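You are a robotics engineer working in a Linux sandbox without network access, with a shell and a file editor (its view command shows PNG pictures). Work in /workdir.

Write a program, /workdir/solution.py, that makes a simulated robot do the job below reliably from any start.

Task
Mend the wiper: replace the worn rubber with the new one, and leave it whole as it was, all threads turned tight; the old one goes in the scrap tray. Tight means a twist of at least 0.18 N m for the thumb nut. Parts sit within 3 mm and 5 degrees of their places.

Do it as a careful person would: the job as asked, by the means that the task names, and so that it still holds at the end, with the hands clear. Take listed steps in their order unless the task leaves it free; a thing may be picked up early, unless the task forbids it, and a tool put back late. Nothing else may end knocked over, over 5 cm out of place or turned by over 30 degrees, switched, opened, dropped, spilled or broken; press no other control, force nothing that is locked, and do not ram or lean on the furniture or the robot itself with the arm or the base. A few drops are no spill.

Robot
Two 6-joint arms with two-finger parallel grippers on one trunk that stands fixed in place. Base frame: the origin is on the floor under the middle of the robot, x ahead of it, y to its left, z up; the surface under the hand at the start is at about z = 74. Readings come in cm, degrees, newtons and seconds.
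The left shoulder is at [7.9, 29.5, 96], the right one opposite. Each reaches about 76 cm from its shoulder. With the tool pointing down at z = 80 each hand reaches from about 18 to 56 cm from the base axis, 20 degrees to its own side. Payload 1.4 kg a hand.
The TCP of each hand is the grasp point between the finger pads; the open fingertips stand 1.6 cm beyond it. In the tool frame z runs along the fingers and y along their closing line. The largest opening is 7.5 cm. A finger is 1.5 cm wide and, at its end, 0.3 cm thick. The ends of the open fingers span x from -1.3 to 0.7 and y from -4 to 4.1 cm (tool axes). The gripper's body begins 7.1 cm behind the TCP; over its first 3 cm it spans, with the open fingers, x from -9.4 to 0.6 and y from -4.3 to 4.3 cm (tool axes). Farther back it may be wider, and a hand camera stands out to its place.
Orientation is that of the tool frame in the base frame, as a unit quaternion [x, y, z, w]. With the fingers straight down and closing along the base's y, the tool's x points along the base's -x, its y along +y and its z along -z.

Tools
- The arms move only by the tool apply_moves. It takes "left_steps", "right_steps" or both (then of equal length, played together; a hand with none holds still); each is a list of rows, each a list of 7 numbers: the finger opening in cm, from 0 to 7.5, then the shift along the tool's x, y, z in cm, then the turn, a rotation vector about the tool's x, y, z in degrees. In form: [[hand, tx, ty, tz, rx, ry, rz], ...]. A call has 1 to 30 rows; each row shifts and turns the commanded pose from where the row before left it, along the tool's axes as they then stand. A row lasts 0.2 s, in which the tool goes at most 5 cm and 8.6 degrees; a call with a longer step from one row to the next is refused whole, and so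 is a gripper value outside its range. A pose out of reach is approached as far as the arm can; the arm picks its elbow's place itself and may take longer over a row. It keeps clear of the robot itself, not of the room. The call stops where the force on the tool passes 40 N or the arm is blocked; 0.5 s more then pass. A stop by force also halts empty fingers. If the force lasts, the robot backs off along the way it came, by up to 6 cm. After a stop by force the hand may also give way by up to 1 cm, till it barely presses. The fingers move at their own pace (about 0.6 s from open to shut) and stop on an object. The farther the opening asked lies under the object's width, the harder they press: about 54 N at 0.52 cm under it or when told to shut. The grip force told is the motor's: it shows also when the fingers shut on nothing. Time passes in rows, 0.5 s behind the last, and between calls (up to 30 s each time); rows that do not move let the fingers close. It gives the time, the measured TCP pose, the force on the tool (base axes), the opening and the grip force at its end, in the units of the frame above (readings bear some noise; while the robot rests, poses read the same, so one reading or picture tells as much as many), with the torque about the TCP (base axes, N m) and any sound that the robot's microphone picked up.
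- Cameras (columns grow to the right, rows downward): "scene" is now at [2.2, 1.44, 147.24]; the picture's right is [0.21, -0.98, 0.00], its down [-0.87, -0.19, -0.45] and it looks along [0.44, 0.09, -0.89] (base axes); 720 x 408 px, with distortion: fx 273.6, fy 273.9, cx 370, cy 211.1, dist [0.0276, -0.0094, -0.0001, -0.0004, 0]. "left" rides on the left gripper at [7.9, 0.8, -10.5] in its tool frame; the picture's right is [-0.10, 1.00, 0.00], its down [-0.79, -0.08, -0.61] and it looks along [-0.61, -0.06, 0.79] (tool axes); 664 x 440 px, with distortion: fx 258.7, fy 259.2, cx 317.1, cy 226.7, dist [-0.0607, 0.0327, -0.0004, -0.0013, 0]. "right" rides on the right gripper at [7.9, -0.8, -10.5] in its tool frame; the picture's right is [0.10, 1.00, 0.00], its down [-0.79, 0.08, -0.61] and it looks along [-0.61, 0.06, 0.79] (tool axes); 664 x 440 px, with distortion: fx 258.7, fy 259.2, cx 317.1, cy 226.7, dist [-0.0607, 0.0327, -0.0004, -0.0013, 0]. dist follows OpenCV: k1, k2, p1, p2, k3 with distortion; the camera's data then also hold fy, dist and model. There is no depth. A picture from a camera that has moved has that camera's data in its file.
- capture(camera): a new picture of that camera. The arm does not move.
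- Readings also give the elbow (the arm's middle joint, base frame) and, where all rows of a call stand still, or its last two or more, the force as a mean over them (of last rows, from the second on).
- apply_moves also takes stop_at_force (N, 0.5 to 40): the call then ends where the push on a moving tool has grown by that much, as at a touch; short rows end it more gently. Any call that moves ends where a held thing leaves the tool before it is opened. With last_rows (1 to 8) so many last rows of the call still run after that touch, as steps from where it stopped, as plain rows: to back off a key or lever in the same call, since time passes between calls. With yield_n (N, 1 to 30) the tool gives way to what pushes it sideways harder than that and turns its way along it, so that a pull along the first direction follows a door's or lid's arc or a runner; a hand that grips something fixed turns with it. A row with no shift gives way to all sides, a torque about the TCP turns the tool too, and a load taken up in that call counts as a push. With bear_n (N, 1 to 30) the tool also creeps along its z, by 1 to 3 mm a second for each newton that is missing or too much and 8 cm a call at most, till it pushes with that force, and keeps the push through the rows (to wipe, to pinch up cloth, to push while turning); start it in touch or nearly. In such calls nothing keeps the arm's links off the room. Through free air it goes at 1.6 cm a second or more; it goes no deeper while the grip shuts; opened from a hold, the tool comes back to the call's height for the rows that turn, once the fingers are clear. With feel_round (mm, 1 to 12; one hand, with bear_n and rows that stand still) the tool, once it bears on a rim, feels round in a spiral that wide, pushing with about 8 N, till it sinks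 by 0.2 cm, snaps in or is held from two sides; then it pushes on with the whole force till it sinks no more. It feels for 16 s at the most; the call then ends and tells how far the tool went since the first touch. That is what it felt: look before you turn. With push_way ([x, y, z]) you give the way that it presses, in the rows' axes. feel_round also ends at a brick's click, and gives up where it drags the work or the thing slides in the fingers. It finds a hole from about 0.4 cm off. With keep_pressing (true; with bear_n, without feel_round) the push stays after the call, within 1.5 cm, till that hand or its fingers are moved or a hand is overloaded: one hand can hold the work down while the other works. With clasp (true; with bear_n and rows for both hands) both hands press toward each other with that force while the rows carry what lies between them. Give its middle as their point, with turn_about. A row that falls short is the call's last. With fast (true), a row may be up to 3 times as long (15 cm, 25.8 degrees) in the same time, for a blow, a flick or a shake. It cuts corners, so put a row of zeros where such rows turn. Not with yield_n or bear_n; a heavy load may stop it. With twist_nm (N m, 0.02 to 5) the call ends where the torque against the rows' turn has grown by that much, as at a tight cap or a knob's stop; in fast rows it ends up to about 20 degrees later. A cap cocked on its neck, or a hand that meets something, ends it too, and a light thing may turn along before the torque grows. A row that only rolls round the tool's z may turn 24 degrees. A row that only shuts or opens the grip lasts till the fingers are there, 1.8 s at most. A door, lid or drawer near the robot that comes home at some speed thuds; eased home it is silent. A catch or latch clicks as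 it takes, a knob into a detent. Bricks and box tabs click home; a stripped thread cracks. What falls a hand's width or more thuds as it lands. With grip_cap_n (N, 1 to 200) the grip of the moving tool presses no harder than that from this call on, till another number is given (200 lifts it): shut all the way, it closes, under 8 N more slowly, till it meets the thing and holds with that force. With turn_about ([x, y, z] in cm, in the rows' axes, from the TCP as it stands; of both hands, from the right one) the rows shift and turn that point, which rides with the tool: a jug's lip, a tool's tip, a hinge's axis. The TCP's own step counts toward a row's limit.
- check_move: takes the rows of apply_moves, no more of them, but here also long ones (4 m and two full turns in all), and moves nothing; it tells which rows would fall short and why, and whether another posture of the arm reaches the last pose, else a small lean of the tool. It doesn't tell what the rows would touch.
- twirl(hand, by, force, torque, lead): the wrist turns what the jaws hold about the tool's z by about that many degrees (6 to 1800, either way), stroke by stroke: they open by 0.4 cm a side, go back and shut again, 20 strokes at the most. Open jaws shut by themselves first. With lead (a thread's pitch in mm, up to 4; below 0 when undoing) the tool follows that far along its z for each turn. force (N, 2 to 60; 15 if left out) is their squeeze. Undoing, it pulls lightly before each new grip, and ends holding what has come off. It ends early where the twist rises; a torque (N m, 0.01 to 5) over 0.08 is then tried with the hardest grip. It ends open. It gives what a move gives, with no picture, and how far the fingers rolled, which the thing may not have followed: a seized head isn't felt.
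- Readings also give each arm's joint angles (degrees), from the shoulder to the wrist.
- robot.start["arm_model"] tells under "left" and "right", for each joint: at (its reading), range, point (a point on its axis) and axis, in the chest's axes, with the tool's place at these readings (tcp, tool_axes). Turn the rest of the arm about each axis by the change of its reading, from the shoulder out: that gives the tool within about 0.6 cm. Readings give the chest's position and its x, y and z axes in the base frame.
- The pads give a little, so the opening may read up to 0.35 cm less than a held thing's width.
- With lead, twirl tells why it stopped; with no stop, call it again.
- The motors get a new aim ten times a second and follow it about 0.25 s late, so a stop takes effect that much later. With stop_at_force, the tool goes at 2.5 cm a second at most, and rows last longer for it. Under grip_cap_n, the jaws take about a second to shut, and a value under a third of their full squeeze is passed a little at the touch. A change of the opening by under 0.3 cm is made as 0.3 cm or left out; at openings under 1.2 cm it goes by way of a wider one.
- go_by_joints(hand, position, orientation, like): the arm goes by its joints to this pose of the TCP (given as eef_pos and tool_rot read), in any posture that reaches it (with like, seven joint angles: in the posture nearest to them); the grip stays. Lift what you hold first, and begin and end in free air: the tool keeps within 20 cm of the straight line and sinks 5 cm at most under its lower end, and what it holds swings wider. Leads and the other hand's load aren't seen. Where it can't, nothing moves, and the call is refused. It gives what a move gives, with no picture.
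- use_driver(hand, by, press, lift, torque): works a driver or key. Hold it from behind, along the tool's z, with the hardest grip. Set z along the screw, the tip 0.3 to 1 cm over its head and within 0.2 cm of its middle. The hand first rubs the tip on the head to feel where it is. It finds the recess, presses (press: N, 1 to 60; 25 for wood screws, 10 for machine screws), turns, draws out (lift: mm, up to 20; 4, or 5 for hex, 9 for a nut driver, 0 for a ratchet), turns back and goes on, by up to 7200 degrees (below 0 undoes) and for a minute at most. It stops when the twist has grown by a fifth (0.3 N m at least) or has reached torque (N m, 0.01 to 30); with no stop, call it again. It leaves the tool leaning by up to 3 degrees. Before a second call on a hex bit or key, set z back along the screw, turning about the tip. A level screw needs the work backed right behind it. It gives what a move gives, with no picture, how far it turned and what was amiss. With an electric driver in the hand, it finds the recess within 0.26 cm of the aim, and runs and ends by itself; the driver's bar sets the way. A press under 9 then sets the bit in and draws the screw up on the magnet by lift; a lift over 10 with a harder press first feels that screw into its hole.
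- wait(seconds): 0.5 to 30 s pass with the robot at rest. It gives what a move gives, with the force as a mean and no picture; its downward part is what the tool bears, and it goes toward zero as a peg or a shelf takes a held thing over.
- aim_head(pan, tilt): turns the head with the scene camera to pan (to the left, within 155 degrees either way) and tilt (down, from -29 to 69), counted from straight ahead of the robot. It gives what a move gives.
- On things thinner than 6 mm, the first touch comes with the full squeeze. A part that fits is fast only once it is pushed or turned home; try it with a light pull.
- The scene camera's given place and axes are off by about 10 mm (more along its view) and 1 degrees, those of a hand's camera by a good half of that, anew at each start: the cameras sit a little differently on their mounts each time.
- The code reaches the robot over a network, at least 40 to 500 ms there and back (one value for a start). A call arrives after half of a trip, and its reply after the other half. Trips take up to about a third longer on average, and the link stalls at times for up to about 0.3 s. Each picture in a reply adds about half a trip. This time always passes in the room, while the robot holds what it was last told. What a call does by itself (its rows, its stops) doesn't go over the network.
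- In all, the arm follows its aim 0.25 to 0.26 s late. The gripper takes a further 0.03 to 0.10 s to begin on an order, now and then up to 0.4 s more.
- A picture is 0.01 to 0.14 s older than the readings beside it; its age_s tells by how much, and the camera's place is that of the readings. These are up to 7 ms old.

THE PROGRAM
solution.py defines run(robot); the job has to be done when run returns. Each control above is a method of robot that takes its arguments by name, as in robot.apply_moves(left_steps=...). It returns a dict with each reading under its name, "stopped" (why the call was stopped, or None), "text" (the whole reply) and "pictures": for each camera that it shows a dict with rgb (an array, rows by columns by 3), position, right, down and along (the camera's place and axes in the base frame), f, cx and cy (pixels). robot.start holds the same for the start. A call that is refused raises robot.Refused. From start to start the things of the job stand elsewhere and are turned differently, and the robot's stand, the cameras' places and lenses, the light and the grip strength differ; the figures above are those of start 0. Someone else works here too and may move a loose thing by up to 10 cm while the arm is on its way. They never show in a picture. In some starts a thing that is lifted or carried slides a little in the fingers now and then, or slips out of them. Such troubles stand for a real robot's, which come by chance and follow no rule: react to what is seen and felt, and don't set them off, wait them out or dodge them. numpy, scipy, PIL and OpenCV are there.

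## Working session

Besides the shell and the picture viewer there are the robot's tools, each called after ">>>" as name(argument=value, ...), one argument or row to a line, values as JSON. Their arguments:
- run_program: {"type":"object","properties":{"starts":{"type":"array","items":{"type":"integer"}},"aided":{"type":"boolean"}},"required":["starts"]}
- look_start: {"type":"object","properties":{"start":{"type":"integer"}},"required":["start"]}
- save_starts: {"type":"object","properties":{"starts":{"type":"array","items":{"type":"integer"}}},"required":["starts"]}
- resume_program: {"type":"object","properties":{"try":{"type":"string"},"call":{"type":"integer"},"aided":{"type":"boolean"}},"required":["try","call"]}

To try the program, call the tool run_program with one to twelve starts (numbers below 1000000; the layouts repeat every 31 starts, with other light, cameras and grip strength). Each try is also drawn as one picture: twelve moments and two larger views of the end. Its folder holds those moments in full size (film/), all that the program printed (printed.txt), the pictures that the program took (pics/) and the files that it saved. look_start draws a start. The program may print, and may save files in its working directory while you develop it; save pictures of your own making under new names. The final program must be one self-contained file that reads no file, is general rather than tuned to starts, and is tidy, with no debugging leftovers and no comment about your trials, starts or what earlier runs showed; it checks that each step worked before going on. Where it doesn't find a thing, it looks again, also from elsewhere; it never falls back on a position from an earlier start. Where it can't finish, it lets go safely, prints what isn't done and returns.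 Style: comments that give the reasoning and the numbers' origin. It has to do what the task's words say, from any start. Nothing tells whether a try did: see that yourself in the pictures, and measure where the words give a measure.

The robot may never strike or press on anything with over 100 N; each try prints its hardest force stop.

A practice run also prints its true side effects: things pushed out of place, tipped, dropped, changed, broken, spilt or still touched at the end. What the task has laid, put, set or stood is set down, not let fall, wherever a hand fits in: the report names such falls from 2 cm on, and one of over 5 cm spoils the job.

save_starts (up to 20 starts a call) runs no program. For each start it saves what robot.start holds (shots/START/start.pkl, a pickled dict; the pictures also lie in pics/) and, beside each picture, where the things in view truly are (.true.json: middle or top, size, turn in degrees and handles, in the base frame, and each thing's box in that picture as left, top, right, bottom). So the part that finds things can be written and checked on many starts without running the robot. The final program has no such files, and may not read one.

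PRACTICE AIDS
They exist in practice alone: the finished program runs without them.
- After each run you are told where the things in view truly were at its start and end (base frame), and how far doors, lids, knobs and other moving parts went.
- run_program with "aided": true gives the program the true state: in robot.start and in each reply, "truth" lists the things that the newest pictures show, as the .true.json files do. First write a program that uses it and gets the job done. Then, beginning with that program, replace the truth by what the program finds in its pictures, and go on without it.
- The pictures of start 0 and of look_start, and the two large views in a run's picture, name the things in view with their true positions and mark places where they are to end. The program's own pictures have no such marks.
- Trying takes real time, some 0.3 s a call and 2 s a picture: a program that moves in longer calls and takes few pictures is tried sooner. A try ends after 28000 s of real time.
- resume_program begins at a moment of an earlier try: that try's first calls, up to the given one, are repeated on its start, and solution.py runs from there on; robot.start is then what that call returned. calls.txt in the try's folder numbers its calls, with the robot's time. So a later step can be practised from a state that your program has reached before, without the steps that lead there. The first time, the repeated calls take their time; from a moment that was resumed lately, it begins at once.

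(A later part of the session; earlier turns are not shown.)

>>> run_program(
  starts=[29],
  aided=true,
)

```text
start 29: the program ran to its end; ended at 606 s after 344 calls; force stops 0; side effects: none; picture: runs/036_start29/film.png
truly, at the start (base frame, cm): wiper handle middle [52.6, 10.2, 75.8], turned -114.0 degrees; new rubber middle [60.9, -21.1, 75.0], turned -47.0 degrees; clamp bar middle [49.9, 11.4, 76.0], turned -114.0 degrees; thumb nut middle [52.3, 16.9, 77.2], turned -114.0 degrees; thumb nut middle [47.5, 5.9, 77.2], turned -114.0 degrees; worn rubber middle [49.0, 11.8, 75.0], turned -114.0 degrees; scrap top [64.4, 32.4, 74.4], turned -86.0 degrees; spare rubber board middle [64.4, -20.0, 74.3], turned -90.0 degrees; scrap tray middle [64.4, 32.4, 75.1], turned -86.0 degrees
truly, at the end (base frame, cm): wiper handle middle [33.6, 1.5, 75.8], turned -91.0 degrees; new rubber middle [60.9, -21.1, 75.0], turned -47.0 degrees; clamp bar middle [33.4, 27.8, 74.5], turned -90.0 degrees; thumb nut middle [28.6, 17.0, 74.7], turned 126.0 degrees; thumb nut middle [31.3, -16.7, 74.7], turned 97.0 degrees; worn rubber middle [64.0, 32.6, 74.8], turned 4.0 degrees; scrap top [64.5, 32.4, 74.4], turned -86.0 degrees; spare rubber board middle [64.4, -20.0, 74.3], turned -90.0 degrees; scrap tray middle [64.5, 32.4, 75.1], turned -86.0 degrees
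32 -0.08] 0.74 103
233|433 sight wiper [ 0.02  0.04 -0.03 -0.01  0.28  0.16] 0.71 102
238|446 sight wiper [ 0.   -0.   -0.04 -0.02  0.31  0.02] 0.74 105
243|459 sight wiper [-0.01  0.07 -0.08 -0.17  0.43  0.21] 0.71 101
247|468 load thumb nut [ 0.1   0.02 -0.   -0.26  0.1   0.  ] 0.87 13
248|468 sight wiper [ 0.04 -0.1   0.04 -0.03  0.14 -0.1 ] 0.82 79
   T; wiper [33.8, 1.3, 75.8] y-91 t0; thumb [30.7, 7.5, 79.4] y-135 t2; thumb [31.3, -16.7, 74.7] y97 t0
252|474 load thumb nut [ 0.    0.01 -0.01 -0.22 -0.42 -0.  ] 0.87 13
253|476 put thumb nut [-0.04  0.01 -0.41 -0.03 -0.14  0.26]
258|480 sight thumb nut [ 0.04 -0.15 -0.34  0.04  0.32  0.  ] 1.00 22
   T; wiper [33.8, 1.3, 75.8] y-91 t0; thumb [28.6, 17.0, 74.7] y126 t0; thumb [31.3, -16.7, 74.7] y97 t0
258|480 == 4 take off the clamp bar
260|483 sight wiper [ 0.06 -0.14 -0.22 -0.83 -0.29 -0.28] 0.97 147
262|485 sight wiper [ 0.06  0.34  0.68  1.27 -1.76 -0.04] 0.85 124
264|488 sight wiper [ 0.08  0.1   0.14  0.64 -0.95 -0.17] 0.82 108
268|494 took clamp bar 2.1 [-0.07  0.04  0.08  0.15  0.53  0.17]
270|496 load clamp bar [ 0.12 -0.04 -0.35  0.33 -1.37 -0.09] 0.84 59
   T; wiper [33.8, 1.3, 75.8] y-91 t0; clamp [30.6, 1.6, 78.1] y-91 t1
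274|503 load clamp bar [ 0.09 -0.    0.04 -0.04  0.97 -0.22] 0.72 50
275|504 put clamp bar [-0.15 -0.06 -0.32 -0.01  0.56  0.07]
280|511 sight clamp bar [ 0.04 -0.14 -0.58 -0.   -0.5   0.47] 0.99 131
   T; wiper [33.8, 1.3, 75.8] y-91 t0; clamp [33.4, 27.8, 74.5] y-90 t0
280|511 == 5 put the worn rubber in the tray
282|514 sight scrap tray [ 1.08  0.86 -0.98 -0.26  0.14 -1.52] 0.97 117
284|518 sight wiper [ 0.   -0.33 -0.72 -1.15  2.14  0.42] 0.92 117
   T; wiper [33.8, 1.3, 75.8] y-91 t0
304|546 grasp [ -0.8   -1.     2.49   0.   150.     0.  ]
306|550 sight wiper [-0.18 -0.46 -0.   -0.    0.56 -0.41] 0.92 116
308|552 sight wiper [ 0.01  0.02  0.04 -0.25 -0.33 -0.09] 0.88 112
312|559 took worn rubber 4.2 [ 0.04 -0.04  0.08  0.07  0.2   0.02]
314|562 load worn rubber [-0.05  0.03 -0.22 -0.77 -1.07  0.55] 0.76 77
   T; wiper [33.6, 1.5, 75.8] y-91 t0; worn  [29.5, 1.8, 78.3] y-91 t1
318|571 load worn rubber [-0.12 -0.   -0.07  1.31  1.05 -0.29] 0.45 47
319|572 put worn rubber [-0.2   0.04 -0.05  0.21  0.5  -0.27]
324|578 sight worn rubber [-0.03 -0.03  0.04 -0.15 -0.3  -0.24] 0.64 91
   T; wiper [33.6, 1.5, 75.8] y-91 t0; worn  [64.0, 32.6, 74.8] y4 t0; scrap [64.5, 32.4, 75.1] y-86 t0; wiper [88.5, 7.5, 87.3] y-90 t0
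   T; wiper [33.6, 1.5, 75.8] y-91 t0
344|606 == end 6
```

```bash
cd /workdir; head -48 runs/036_start29/printed.txt | cut -c1-170; sed -n '58,75p' runs/036_start29/printed.txt | cut -c1-170
```

```text
0|0 == 0 find the things
3|3 mount [np.float64(0.98)]
6|7 mount [np.float64(1.0)]
8|9 survey wiper 0.62 [48.5  12.75] -114
8|9 survey scrap tray 0.96 [62.25 32.75] -174
8|9 survey new rubber 0.95 [ 58.   -19.75] 132
8|9 survey board 0.79 [ 62. -18.] -180
8|9 edge 22.0
8|9 == 1 bring the wiper near
10|15 sight wiper [ 1.13 -1.15 -0.18  0.2   1.27 -0.48] 0.89 172
13|18 sight wiper [ 0.05 -0.09  0.2  -0.69 -0.4  -0.03] 0.85 137
16|23 sight wiper [ 0.12  0.31 -0.06  0.83  0.18  0.32] 0.92 159
19|26 sight wiper [ 0.04 -0.11 -0.08  0.3   0.36  0.08] 0.88 170
19|26 cal [-0.    0.05 -0.13 -0.83  0.41 -0.05  0.74 -0.01  0.01  0.16] [0.06 0.13 0.03 0.35 0.14 0.14]
19|26 head error [ 1.87 -1.18  0.  ]
19|26 slide left [ -0.     5.48   3.02  -0.   179.75   9.42]
21|30 sight wiper [-0.12 -0.23 -0.28 -1.23  0.89  0.36] 0.77 89
23|34 sight wiper [-0.24  0.19 -0.48  1.07 -0.01 -0.35] 0.72 68
35|51 took wiper 4.3 [ 0.24 -0.06  0.4  -0.21 -0.45 -0.08]
41|62 sight wiper [ 0.42  0.5   0.79 -0.4   0.1  -0.71] 0.96 128
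41|62 slid [-1.13 -1.76 -0.25  0.41 -0.09  2.64]
   T; wiper [34.5, 1.3, 75.8] y-92 t0; new r [60.9, -21.1, 75.0] y-47 t0; spare [64.4, -20.0, 74.3] y-90 t0
41|62 slide left [ -0.     5.65   2.7    0.   180.     0.  ]
43|64 sight wiper [-0.3  -0.32 -0.73 -2.09  0.81  0.99] 0.72 91
45|68 sight wiper [ 0.28  0.18  0.56  2.25 -0.93 -1.01] 0.68 65
50|76 took wiper 4.18 [-0.06  0.04 -0.06 -0.4   0.36  0.12]
56|86 sight wiper [ 0.18  0.19  0.05 -0.57 -0.31 -0.21] 0.97 129
56|86 slid [-0.59 -1.27 -0.19  0.56  0.31  1.17]
   T; wiper [34.0, 0.9, 75.8] y-91 t0; new r [60.9, -21.1, 75.0] y-47 t0; spare [64.4, -20.0, 74.3] y-90 t0
56|86 == 2 take off the right nut
59|94 sight wiper [-1.21  2.62 -0.26  5.75 -2.21 -1.87] 0.86 130
62|96 sight wiper [ 0.16 -0.66  0.13 -0.55 -0.89 -0.51] 0.97 131
65|101 sight wiper [ 0.17 -0.04 -0.11  0.93 -0.05 -0.16] 0.79 111
68|105 sight wiper [-0.03  0.09 -0.02  0.16 -0.08 -0.04] 0.76 134
71|109 sight wiper [-0.14  0.26  0.05  0.45  0.77  0.16] 0.90 174
74|113 sight wiper [-0.26  0.19  0.06  0.57  0.27  0.07] 0.94 114
77|116 sight wiper [-0.06  0.22 -0.01  0.21  1.36  0.1 ] 0.91 174
80|120 sight wiper [-0.02  0.27 -0.07  0.57 -0.66 -0.1 ] 0.81 120
83|124 sight wiper [ 0.04  0.15  0.02  0.13 -0.41  0.11] 0.77 109
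83|124 cal [ 0.    0.74  0.33  4.58  1.39 -2.16 -1.47 -3.23 -0.11  2.09] [0.09 0.16 0.04 0.24 0.74 0.14]
85|130 sight wiper [ 0.09 -0.01  0.05  0.12  0.08 -0.29] 0.90 107
87|132 sight wiper [-0.01  0.01 -0.04  0.15  0.1   0.01] 0.88 96
93|145 sight wiper [-0.02  0.01 -0.    0.16  0.07 -0.12] 0.87 93
98|158 sight wiper [-0.01  0.01 -0.01  0.07  0.05 -0.28] 0.88 96
103|170 sight wiper [-0.11  0.11  0.01  0.14  0.07  0.4 ] 0.91 99
109|184 sight wiper [ 0.09 -0.04 -0.02  0.08  0.07 -0.43] 0.84 92
114|196 sight wiper [-0.11  0.11  0.03  0.13  0.16  0.08] 0.89 96
119|209 sight wiper [ 0.08 -0.05 -0.    0.01  0.1  -0.15] 0.84 93
157|286 sight thumb nut [-0.09 -0.05 -0.24 -0.13  0.06  0.  ] 0.95 20
   T; wiper [33.8, 1.1, 75.8] y-91 t0; thumb [30.9, 7.2, 77.2] y-91 t0; thumb [31.3, -16.7, 74.7] y97 t0
157|286 == 3 take off the left nut
160|293 sight wiper [ 2.56  0.47  0.28  0.04 -0.37 -0.55] 0.97 147
163|296 sight wiper [-0.13  0.11  0.   -0.21 -0.21  0.23] 1.00 147
166|300 sight wiper [ 0.19  0.01 -0.33  0.55  0.56  0.22] 0.66 86
169|304 sight wiper [ 0.14  0.09  0.23 -0.16 -2.09 -0.09] 0.86 133
172|308 sight wiper [-0.04 -0.09 -0.12 -0.35 -0.02 -0.19] 0.94 176
175|312 sight wiper [ 0.08  0.06 -0.13  0.39 -0.58  0.03] 0.98 108
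178|315 sight wiper [ 0.05 -0.12  0.   -0.21  1.01 -0.13] 0.94 174
181|320 sight wiper [ 0.16  0.16  0.56  1.09 -2.12 -0.64] 0.72 107
184|322 sight wiper [ 0.08  0.08  0.39  0.72 -1.59 -0.33] 0.80 124
184|322 cal [-0.    1.11 -0.38 -1.82  0.02  0.46  0.14 -0.35 -0.47  0.7 ] [0.07 0.08 0.21 0.54 1.04 0.28]
186|325 sight wiper [ 0.07  0.13 -0.05 -0.01 -0.05  0.28] 0.67 113
188|327 sight wiper [-0.11 -0.12 -0.04 -0.    0.13 -0.27] 0.69 104
195|342 sight wiper [ 0.01 -0.04 -0.04 -0.01  0.16 -0.01] 0.69 100
201|356 sight wiper [-0.03  0.   -0.04  0.02  0.28 -0.07] 0.72 98
207|370 sight wiper [-0.    0.02 -0.04 -0.01  0.24  0.01] 0.68 95
```

```bash
cd /workdir; ls; wc -l src/*.py dev/*.py; cat src/p0_geometry.py
```

```text
dev
pics
runs
shots
solution.py
src
start0
   107 src/p0_geometry.py
   205 src/p1_camera.py
   227 src/p2_things.py
   285 src/p3_arm.py
   435 src/p4_job.py
    54 dev/arm1.py
    76 dev/arm2.py
   114 dev/arm3.py
    42 dev/base.py
     6 dev/build.py
    18 dev/calib.py
    20 dev/calib2.py
     6 dev/ed.py
    58 dev/exp1.py
    70 dev/fingerfit.py
    54 dev/fingerfit2.py
    48 dev/harness.py
    35 dev/kin.py
    19 dev/layouts.py
    16 dev/mont.py
    27 dev/mountfit.py
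    14 dev/plot.py
  1259 dev/sol.py
    10 dev/t_mount.py
    11 dev/t_occ.py
    22 dev/t_plan.py
    40 dev/vis0.py
    73 dev/vis1.py
  3351 total
"""Mend the wiper: swap its worn rubber for the new one and screw it together again.

Units are cm, degrees, N and N m. Poses are 4 x 4 matrices, in the base frame unless named
otherwise. The wiper's own frame lies on the table midway between its two studs: x runs along
the wiper, y points to its grip and z up. The rubbers and the clamp bar carry that same frame
with them, so a part is in its place when its pose equals the wiper's.
"""
import itertools

import cv2
import numpy as np
from scipy.optimize import least_squares
from scipy.spatial.transform import Rotation

TABLE = 74.0        # height of the table top, from the robot's description


class Stuck(Exception):
    """A step that cannot be finished; the text says which."""


# ---------------------------------------------------------------------------------------------
# Poses
# ---------------------------------------------------------------------------------------------

def rotation(vector):
    """Rotation matrix of a rotation vector in degrees."""
    return cv2.Rodrigues(np.radians(np.asarray(vector, float)))[0]


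def rotation_vector(R):
    return np.degrees(Rotation.from_matrix(R).as_rotvec())


def frame(R=np.eye(3), p=(0, 0, 0)):
    T = np.eye(4)
    T[:3, :3], T[:3, 3] = R, p
    return T


def shift(x=0, y=0, z=0):
    return frame(p=(x, y, z))


def turn(x=0, y=0, z=0):
    return frame(rotation((x, y, z)))


def inverse(T):
    return frame(T[:3, :3].T, -T[:3, :3].T @ T[:3, 3])


def apply(T, points):
    return np.asarray(points, float) @ T[:3, :3].T + T[:3, 3]


def from_vector(x):
    """Pose of six numbers: a shift and a rotation vector."""
    return frame(rotation(x[3:]), x[:3])


def to_vector(T):
    return np.r_[T[:3, 3], rotation_vector(T[:3, :3])]


def gap(A, B):
    """Shift and turn, in base axes, that lead from pose A to pose B."""
    return np.r_[B[:3, 3] - A[:3, 3], rotation_vector(B[:3, :3] @ A[:3, :3].T)]


def moved(A, g):
    """Pose A after the shift and turn g, in base axes."""
    return frame(rotation(g[3:]) @ A[:3, :3], A[:3, 3] + g[:3])


def raised(T, dz):
    return shift(z=dz) @ T


def wrap(angle):
    return (angle + 180) % 360 - 180


def yaw_of(T):
    """Heading of a pose, read from its y axis; for a tool that is the closing line."""
    return np.degrees(np.arctan2(-T[0, 1], T[1, 1]))


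def tilt_of(T):
    return np.degrees(np.arccos(min(1.0, abs(T[2, 2]))))


def lying(p, yaw):
    return frame(rotation((0, 0, yaw)), p)


def levelled(T):
    return lying(T[:3, 3], yaw_of(T))


def down(p, yaw, pitch=0, lean=0):
    """Tool pose with the fingers down. At yaw 0 the camera is on the robot's side of them.

    Pitch tips the tool about its closing line (below 0 the fingers point away from the camera,
    which gains reach); lean tips it sideways.
    """
    return lying(p, yaw) @ turn(y=180) @ turn(x=lean) @ turn(y=pitch)
```

```bash
cd /workdir; cat src/p1_camera.py
```

```text
# ---------------------------------------------------------------------------------------------
# Pictures, and fitting the edges of a known shape to them
# ---------------------------------------------------------------------------------------------

class View:
    """A picture with its camera's lens and pose."""

    def __init__(self, picture, camera=None):
        self.image = picture["rgb"].astype(np.float32)
        axes = np.array([picture["right"], picture["down"], picture["along"]]).T
        told = frame(Rotation.from_matrix(axes).as_matrix(), picture["position"])
        self.camera = told if camera is None else camera
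        self.focal = np.array([picture["f"], picture.get("fy", picture["f"])])
        self.centre = np.array([picture["cx"], picture["cy"]])
        self.distortion = np.array(picture.get("dist", np.zeros(5)), float)
        self.usable = np.zeros(self.image.shape[:2], bool)
        self.usable[4:-4, 4:-4] = True

    def pixels(self, pose, points):
        """Pixels of points given in the frame `pose`; those far out of sight land outside."""
        return self.through_lens(apply(inverse(self.camera) @ pose, points))

    def through_lens(self, points):
        x, y = np.moveaxis(points[..., :2] / np.maximum(points[..., 2:], 0.01), -1, 0)
        k1, k2, p1, p2, k3 = self.distortion
        r = np.minimum(x * x + y * y, 3.0)      # the lens's polynomial ends with the picture
        return np.stack([x * k + 2 * p1 * x * y + p2 * (r + 2 * x * x),
                         y * k + p1 * (r + 2 * y * y) + 2 * p2 * x * y], -1) * self.focal + self.centre

    def shows(self, uv):
        height, width = self.usable.shape
        return self.usable[np.clip(uv[..., 1], 0, height - 1).astype(int),
                           np.clip(uv[..., 0], 0, width - 1).astype(int)]

    def sample(self, uv, image=None):
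        uv = np.clip(uv, -10, 5000).astype(np.float32)
        return cv2.remap(self.image if image is None else image, uv[..., 0], uv[..., 1],
                         cv2.INTER_CUBIC, borderMode=cv2.BORDER_REPLICATE)

    def crossings(self, uv, normal, reach, colour):
        """Along each normal, where the image falls most steeply in the given colour.

        A colour of zeros takes any change. Returns the offsets in pixels, and which were found.
        """
        s = np.arange(-reach - 1, reach + 1.01, 0.5)
        across, along = s[None, :, None] * normal[:, None], normal[:, None, ::-1] * [-1, 1]
        profile = sum(self.sample(uv[:, None] + across + k * along) for k in (-1, 0, 1)) / 3
        change, s = (profile[:, :-3] - profile[:, 3:]) / 1.5, (s[:-3] + s[3:]) / 2
        colour = np.broadcast_to(colour, (len(uv), 3))
        slope = np.where(colour.any(1)[:, None], np.einsum("ijk,ik->ij", change, colour),
                         np.linalg.norm(change, axis=2) / np.sqrt(3))
        inner = slope[:, 1:-1]
        peak = (inner >= slope[:, :-2]) & (inner > slope[:, 2:]) & (inner > 0)
        merit = np.sqrt(np.where(peak, inner, 0)) * np.exp(-0.5 * (s[1:-1] / reach) ** 2)
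        k, i = merit.argmax(1) + 1, np.arange(len(uv))
        before, at, after = slope[i, k - 1], slope[i, k], slope[i, k + 1]
        offset = s[k] + 0.25 * (before - after) / np.minimum(before - 2 * at + after, -1e-6)
        return offset, peak.any(1) & (at > 3)       # 3 levels a pixel stand clear of the grain


# An edge is a row of 12 numbers: a point, the edge's direction, the direction that leads off the
# thing, and the colour in which the thing stands out from what lies beside it.

def segment(a, b, outward, colour, spacing=0.5):
    a, b = np.array(a, float), np.array(b, float)
    n = max(2, int(np.linalg.norm(b - a) / spacing))
    points = a + ((np.arange(n) + 0.5) / n)[:, None] * (b - a)
    return np.c_[points, np.tile(np.r_[b - a, outward, colour], (n, 1))]


def circle(centre, radius, colour, n):
    angle = np.arange(n) * 2 * np.pi / n
    c, s, zero = np.cos(angle), np.sin(angle), np.zeros(n)
    return np.c_[centre + radius * np.c_[c, s, zero], -s, c, zero, c, s, zero,
                 np.tile(colour, (n, 1))]


def top_edges(box, colour):
    (x0, y0, _), (x1, y1, z) = box
    return np.vstack([segment((x0, y0, z), (x1, y0, z), (0, -1, 0), colour),
                      segment((x0, y1, z), (x1, y1, z), (0, 1, 0), colour),
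                      segment((x0, y0, z), (x0, y1, z), (-1, 0, 0), colour, 0.3),
                      segment((x1, y0, z), (x1, y1, z), (1, 0, 0), colour, 0.3)])


def silhouette(box, eye, colour):
    """The edges of a box that part a face turned to the eye from one turned away."""
    edges = []
    for i, sj, sk in itertools.product(range(3), (0, 1), (0, 1)):
        j, k = (i + 1) % 3, (i + 2) % 3
        a, outward = box[0].copy(), np.zeros(3)
        a[j], a[k], outward[j], outward[k] = box[sj, j], box[sk, k], 2 * sj - 1, 2 * sk - 1
        b = a.copy()
        b[i] = box[1, i]
        facing = (eye - a) * outward > 0
        if facing[j] != facing[k]:
            edges.append(segment(a, b, outward, colour, 0.5 if i == 0 else 0.3))
    return np.vstack(edges)


def unhidden(edges, eye, boxes):
    """The edges that none of the boxes hides from the eye."""
    for box in boxes:
        ray = eye - edges[:, :3]
        t = (box[:, None] - edges[:, :3]) / np.where(np.abs(ray) < 1e-9, 1e-9, ray)
        enter, leave = t.min(0).max(1), t.max(0).min(1)
        edges = edges[~((leave > enter + 1e-4) & (leave > 0.01) & (enter < 1))]
    return edges


def projected(view, pose, edges):
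    """Pixels of the edge points, and there the unit normals that lead off the thing."""
    uv = view.pixels(pose, edges[:, :3])
    along = view.pixels(pose, edges[:, :3] + 1e-3 * edges[:, 3:6]) - uv
    off = view.pixels(pose, edges[:, :3] + 1e-2 * edges[:, 6:9]) - uv
    normal = along[:, ::-1] * [1, -1] / (np.linalg.norm(along, axis=1)[:, None] + 1e-12)
    return uv, normal * np.where((normal * off).sum(1) < 0, -1, 1)[:, None]


class Fit:
    """The pose at which a shape's edges fall on the edges in one or more views.

    `shape(eye)` gives the edges to be seen from an eye in the shape's frame, `spread` how far
    the pose may lie from the guess (shift and turn, in its own axes). `share` is the part of the
    edge points that found their edge, and `certainty` the inverse covariance of the result.
    """

    def __init__(self, views, shape, guess, spread, reaches=(8, 6, 4, 3, 2, 2, 1.5), begin=None):
        x = np.zeros(6) if begin is None else np.array(begin, float)
        prior = np.diag(1 / np.array(spread, float) ** 2)
        self.pose, self.certainty, self.share, self.count, self.merit = guess, prior, 0.0, 0, 0.0
        for reach in reaches:
            terms = [self.terms(view, shape, guess, x, reach) for view in views]
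            J, offset, found = (np.concatenate(part) for part in zip(*terms))
            if len(offset) < 8:
                return
            step, scale = np.zeros(6), max(0.4, reach / 4)
            for _ in range(4):
                weight = found / (1 + ((offset - J @ step) / scale) ** 2) / max(0.7, scale) ** 2
                certainty = J.T @ (J * weight[:, None]) + prior
                step = np.linalg.solve(certainty, J.T @ (weight * offset) - prior @ x)
            x += step
        good = found & (np.abs(offset - J @ step) < 0.8)
        self.pose, self.certainty = guess @ from_vector(x), certainty
        self.share, self.count = good.mean(), good.sum()
        self.merit = self.share * self.count

    @staticmethod
    def terms(view, shape, guess, x, reach):
        pose = guess @ from_vector(x)
        edges = shape((inverse(pose) @ view.camera)[:3, 3])
        edges = edges[view.shows(view.pixels(pose, edges[:, :3]))]
        if not len(edges):
            return np.zeros((0, 6)), np.zeros(0), np.zeros(0, bool)
        uv, normal = projected(view, pose, edges)
        J = [((view.pixels(guess @ from_vector(x + d), edges[:, :3]) - uv) * normal).sum(1) / 1e-3
             for d in 1e-3 * np.eye(6)]
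        return (np.array(J).T, *view.crossings(uv, normal, reach, edges[:, 9:]))


# A finger's outline as the hand's camera sees it, measured in its pictures: tool axes, with y
# counted from the finger's pad.
FINGER = np.array([[-3.985, 0.172, -2.331], [-1.758, 0.02, 0.128], [-0.465, 0.013, 1.537],
                   [0.544, 0.022, 1.565], [0.637, 0.265, 1.556], [0.623, 0.763, -1.161],
                   [0.62, 2.295, -4.808]])


def hand_outline(view, mount, width):
    """The pixels that the gripper itself covers, with a margin."""
    mask, to_camera = np.zeros(view.usable.shape, np.uint8), inverse(mount)
    finger = np.vstack([[-8, 0, -4], FINGER, [0.6, 3, -6.5]]) + [0, width / 2, 0]
    finger = np.vstack([finger, [0.6, 0, -6.5], [-8, 0, -6.5]])
    for side in (1, -1):
        uv = view.through_lens(apply(to_camera, finger * [1, side, 1]))
        cv2.fillPoly(mask, [uv.round().astype(np.int32)], 1)
    mask[int(view.through_lens(apply(to_camera, [0.6, 0, -5.8]))[1]):] = 1
    return cv2.dilate(mask, np.ones((7, 7), np.uint8)) > 0


def fit_mount(picture, mount, width):
    """The camera's true pose on the hand, from where it sees the fingers; and the fit's share."""
    view, edges = View(picture, mount), []
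    for side in (1, -1):
        outline = (FINGER + [0, width / 2, 0]) * [1, side, 1]
        for a, b, n in zip(outline[:-1], outline[1:], (10, 6, 4, 2, 8, 10)):
            points = a + np.linspace(0.15, 0.85, n)[:, None] * (b - a)
            outward = side * np.cross(b - a, a - mount[:3, 3])
            edges.append(np.c_[points, np.tile(np.r_[b - a, outward, DARKER], (n, 1))])
    edges = np.vstack(edges)
    edges[:, :3] = apply(inverse(mount), edges[:, :3])
    edges[:, 3:6], edges[:, 6:9] = edges[:, 3:6] @ mount[:3, :3], edges[:, 6:9] @ mount[:3, :3]

    # The camera may sit 5 mm off, which is many pixels: first try shifts all round.
    light = cv2.GaussianBlur(np.log(view.image.max(2) + 10), (0, 0), 1.5)
    side_way = np.arange(-2, 2.01, 0.12)
    shifts = np.array(list(itertools.product(side_way, side_way, np.arange(-2.4, 2.41, 0.3))))
    normal, uv = projected(view, mount, edges)[1], view.through_lens(edges[:, :3] + shifts[:, None])
    step = view.sample(uv + 2.5 * normal, light) - view.sample(uv - 2.5 * normal, light)
    begin = np.r_[shifts[np.clip(step, -0.3, 0.5).mean(1).argmax()], 0, 0, 0]
    fit = Fit([view], lambda eye: edges, mount, (0.13, 0.13, 0.26, 0.2, 0.2, 0.2),
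              (5, 3, 3, 2, 2, 1.5), begin)
    return mount @ inverse(fit.pose) @ mount, fit.share
```

```bash
cd /workdir; cat src/p2_things.py
```

```text
# ---------------------------------------------------------------------------------------------
# The things of the job
# ---------------------------------------------------------------------------------------------

# Sizes in the wiper's frame, measured in the pictures; a box is its two opposite corners.
RUBBER = np.array([[-11, -3.25, 0.6], [11, 1.25, 1.5]])
BAR = np.array([[-11, -1.1, 1.5], [11, 1.1, 2.5]])
PLATE = np.array([[-11, -1.6, 0], [11, 3.7, 0.6]])
GRIP = np.array([[-11, 3.7, 0], [11, 7.6, 3.0]])
WHOLE = np.array([[-11, -3.25, 0], [11, 7.6, 4.0]])
TRAY = np.array([[-13, -5, 0], [13, 5, 2.2]])
BOARD = np.array([[-12.5, -7, 0], [12.5, 7, 0.6]])
NUT = np.array([[-1.3, -1.3, 0], [1.3, 1.3, 1.5]])      # in its own frame
STUDS = (-6, 6)
STUD_TOP, STUD_RADIUS, HOLE_RADIUS = 3.6, 0.27, 0.36
TRAY_FLOOR = 0.4

# Weights of red, green and blue in which each thing stands out from what lies beside it.
ORANGE, GREEN, YELLOW = np.array([1, 0, -1]), np.array([-1, 1, 0]), np.array([0.3, 0.7, -1])
NAVY, DARKER, ANY = np.array([-1, 0, 0.6]), -np.ones(3) / 3, np.zeros(3)


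def nut_edges(eye, foot=(0, 0, 0)):
    """The far half of a nut's upper rim (the near half lies brass on brass), and its bore."""
    top = foot + NUT[1] * [0, 0, 1]
    rim = circle(top, 1.27, YELLOW, 24)
    return np.vstack([rim[((eye - rim[:, :3]) * rim[:, 6:9]).sum(1) < 0],
                      circle(top, 0.3, -YELLOW, 8)])


def stud_edges(eye, u, foot):
    """The two flanks of a stud from the height `foot` up. Bare steel may be light or dark."""
    toward = eye[:2] - [u, 0]
    side = np.r_[-toward[1], toward[0], 0] / (np.linalg.norm(toward) + 1e-9)
    return np.vstack([segment([u, 0, foot] + STUD_RADIUS * s, [u, 0, STUD_TOP] + STUD_RADIUS * s,
                              s, ANY, 0.25) for s in (side, -side)])


def hole_edges(box, colour):
    return np.vstack([circle((u, 0, box[1, 2]), HOLE_RADIUS, colour, 12) for u in STUDS])


class Thing:
    """Something on the table: its box, its colour, and where it was last seen."""

    def __init__(self, name, box, colour):
        self.name, self.box, self.colour, self.pose = name, box, colour, None

    @property
    def middle(self):
        return apply(self.pose, self.box.mean(0))

    @property
    def patches(self):
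        return [(self.colour, self.box)]

    @property
    def face(self):
        """Height of the coloured face over the table."""
        return self.box[1, 2] - self.box[0, 2]

    def on_table(self, p, yaw):
        return lying((p[0], p[1], TABLE - self.box[0, 2]), yaw)

    def reversed(self, pose):
        """The pose that fills the same box the other way round."""
        middle = self.box.mean(0)[1]
        return pose @ shift(y=middle) @ turn(z=180) @ shift(y=-middle)


class Rubber(Thing):
    def __init__(self, name, colour, contrast):
        super().__init__(name, RUBBER, colour)
        self.contrast = contrast

    def shape(self, eye):
        return np.vstack([top_edges(RUBBER, self.contrast), hole_edges(RUBBER, -self.contrast)])


class Bar(Thing):
    def __init__(self):
        super().__init__("clamp bar", BAR, "navy")

    def shape(self, eye):
        return np.vstack([silhouette(BAR, eye, NAVY), hole_edges(BAR, ANY)])


class Nut(Thing):
    def __init__(self):
        super().__init__("thumb nut", NUT, "brass")

    def shape(self, eye):
        return nut_edges(eye)


class Tray(Thing):
    def __init__(self):
        super().__init__("scrap tray", TRAY, "red")

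    def shape(self, eye):
        return silhouette(TRAY, eye, np.array([1, -1, 0]))


class Wiper(Thing):
    """The handle with whatever is on it; `nuts` tells how far over the bar each nut sits."""

    def __init__(self, rubber):
        super().__init__("wiper", WHOLE, None)
        self.rubber, self.bar, self.nuts = rubber, True, {u: 0.0 for u in STUDS}

    @property
    def patches(self):
        if not self.bar:
            return self.rubber.patches
        lip = np.array([RUBBER[0], [RUBBER[1, 0], BAR[0, 1], RUBBER[1, 2]]])
        return [(self.rubber.colour, lip), ("navy or brass", BAR)]

    @property
    def face(self):
        return 2.0 if self.bar else RUBBER[1, 2]

    def reversed(self, pose):
        return pose

    def shape(self, eye):
        feet = [np.array([u, 0, BAR[1, 2] + lift]) for u, lift in self.nuts.items()]
        if self.rubber is None:
            edges = np.vstack([top_edges(PLATE, ANY)] + [stud_edges(eye, u, PLATE[1, 2]) for u in STUDS])
            return unhidden(edges[edges[:, 1] < PLATE[1, 1] - 0.2], eye, [GRIP])
        edges = top_edges(RUBBER, self.rubber.contrast)
        if self.bar:
            edges = np.vstack([edges[edges[:, 1] < BAR[0, 1] - 0.2], silhouette(BAR, eye, NAVY)])
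        edges = unhidden(edges, eye, [GRIP] + [BAR] * self.bar + [NUT + foot for foot in feet])
        top = BAR[1, 2] if self.bar else RUBBER[1, 2]
        return np.vstack([edges] + [nut_edges(eye, foot) for foot in feet]
                         + [stud_edges(eye, u, top) for u in STUDS if u not in self.nuts])


def clearance(box, poses, others):
    """For a box at each of the poses, its distance to the nearest of the other things."""
    (x0, y0, _), (x1, y1, _) = box
    points = [(x, y, 0) for x in np.linspace(x0, x1, 2 + int((x1 - x0) / 2))
              for y in np.linspace(y0, y1, 2 + int((y1 - y0) / 2))]
    points, least = np.array([apply(pose, points) for pose in poses]), np.full(len(poses), np.inf)
    for other in others:
        local = apply(inverse(levelled(other.pose)), points)[..., :2]
        beyond = np.maximum(other.box[0, :2] - local, local - other.box[1, :2])
        distance = np.linalg.norm(np.maximum(beyond, 0), axis=-1) + np.minimum(beyond.max(-1), 0)
        least = np.minimum(least, distance.min(1))
    return least


# --- searching the table from above ---

CELL = 0.25
PLAN_X = np.arange(14, 76, CELL)        # ends before the leaflet, whose drawings have the same colours
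PLAN_Y = np.arange(-56, 56, CELL)


def ramp(value, low, high):
    return np.clip((value - low) / (high - low), 0, 1)


class Plan:
    """A view redrawn from straight above at one height, as maps of how much each cell has of
    each thing's colour. Colours count relative to the table's, which cancels light and tint."""

    def __init__(self, view, height):
        x, y = np.meshgrid(PLAN_X, PLAN_Y, indexing="ij")
        uv = view.pixels(np.eye(4), np.stack([x, y, np.full_like(x, TABLE + height)], -1))
        self.seen = view.shows(uv)
        level = np.log(np.maximum(view.sample(uv, cv2.GaussianBlur(view.image, (0, 0), 0.7)), 0) + 6)
        maps = np.stack([level[..., 0] - level[..., 1], level[..., 2] - level[..., 1], level[..., 1]], -1)
        plain = self.seen & (np.abs(maps[..., :2]).max(-1) < 0.25)
        if plain.sum() > 100:
            plain &= maps[..., 2] > np.percentile(maps[plain, 2], 70) - 0.5
            maps -= np.median(maps[plain], axis=0)
        red, blue, light = np.moveaxis(maps, -1, 0)     # logarithms: red and blue over green, green
        self.light = light
        self.colours = {
            "green": ramp(-red, 0.2, 0.45),
            "red": ramp(red, 0.45, 0.7) * ramp(blue + 0.5 * red, 0.0, 0.2),
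            "orange": ramp(red, 0.2, 0.34) * ramp(-blue - 0.4 * red, 0.0, 0.12),
            "brass": ramp(-blue - 1.3 * np.abs(red), 0.15, 0.4),
            "navy": ramp(-light, 0.2, 0.5) * ramp(blue - red, 0.06, 0.18) * ramp(red, -0.3, -0.2),
        }
        self.colours["navy or brass"] = np.maximum(self.colours["navy"], self.colours["brass"])
        wood = ramp(red, 0.05, 0.11) * ramp(-blue, 0.1, 0.18) * ramp(-red, -0.32, -0.24)
        self.colours["wood or green"] = np.maximum(wood, self.colours["green"])

    def near_edge(self):
        """The x at which the table ends towards the robot: there the whole row turns dark."""
        rows = np.median(self.light[:, np.abs(PLAN_Y) < 30], axis=1)
        steps = np.flatnonzero((rows[4:] - rows[:-4] > 0.2) & (PLAN_X[4:] < 30))
        return PLAN_X[steps.max() + 2] if len(steps) else PLAN_X[0]

    def search(self, patches, yaws, near=None, within=15):
        """Best place for a pattern of (colour, box) patches: its score (1 at best), x and y, yaw.

        A patch gains where it covers its colour, and loses where it covers another or where its
        colour goes on beyond it. What is out of sight counts neither way.
        """
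        half = int((max(np.abs(box[:, :2]).max() for _, box in patches) * 1.15 + 1.5) / CELL)
        grid = np.stack(np.meshgrid(*[np.arange(-half, half + 1) * CELL] * 2, indexing="ij"), -1)
        allowed = np.ones(self.seen.shape, bool) if near is None else \
            np.hypot(PLAN_X[:, None] - near[0], PLAN_Y - near[1]) < within
        best = (-1.0, (0, 0), 0)
        for yaw in yaws:
            local, score, area = grid @ rotation((0, 0, yaw))[:2, :2], 0, 0
            for colour, box in patches:
                beyond = np.maximum(box[0, :2] - local, local - box[1, :2]).max(-1)
                inside, around = ramp(-beyond, -CELL / 2, CELL / 2), (beyond > 0.3) & (beyond < 1.3)
                has = (self.colours[colour] * self.seen).astype(np.float32)
                score = score + self.correlate(has, 1.4 * inside - 0.5 * around) \
                    - self.correlate(self.seen, 0.4 * inside)
                area += inside.sum()
            i, j = np.unravel_index(np.where(allowed, score, -np.inf).argmax(), score.shape)
            if score[i, j] / area > best[0]:
                best = (score[i, j] / area, (PLAN_X[i], PLAN_Y[j]), yaw)
        return best

    @staticmethod
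    def correlate(image, kernel):
        return cv2.filter2D(image.astype(np.float32), -1, kernel.astype(np.float32),
                            borderType=cv2.BORDER_CONSTANT)
```

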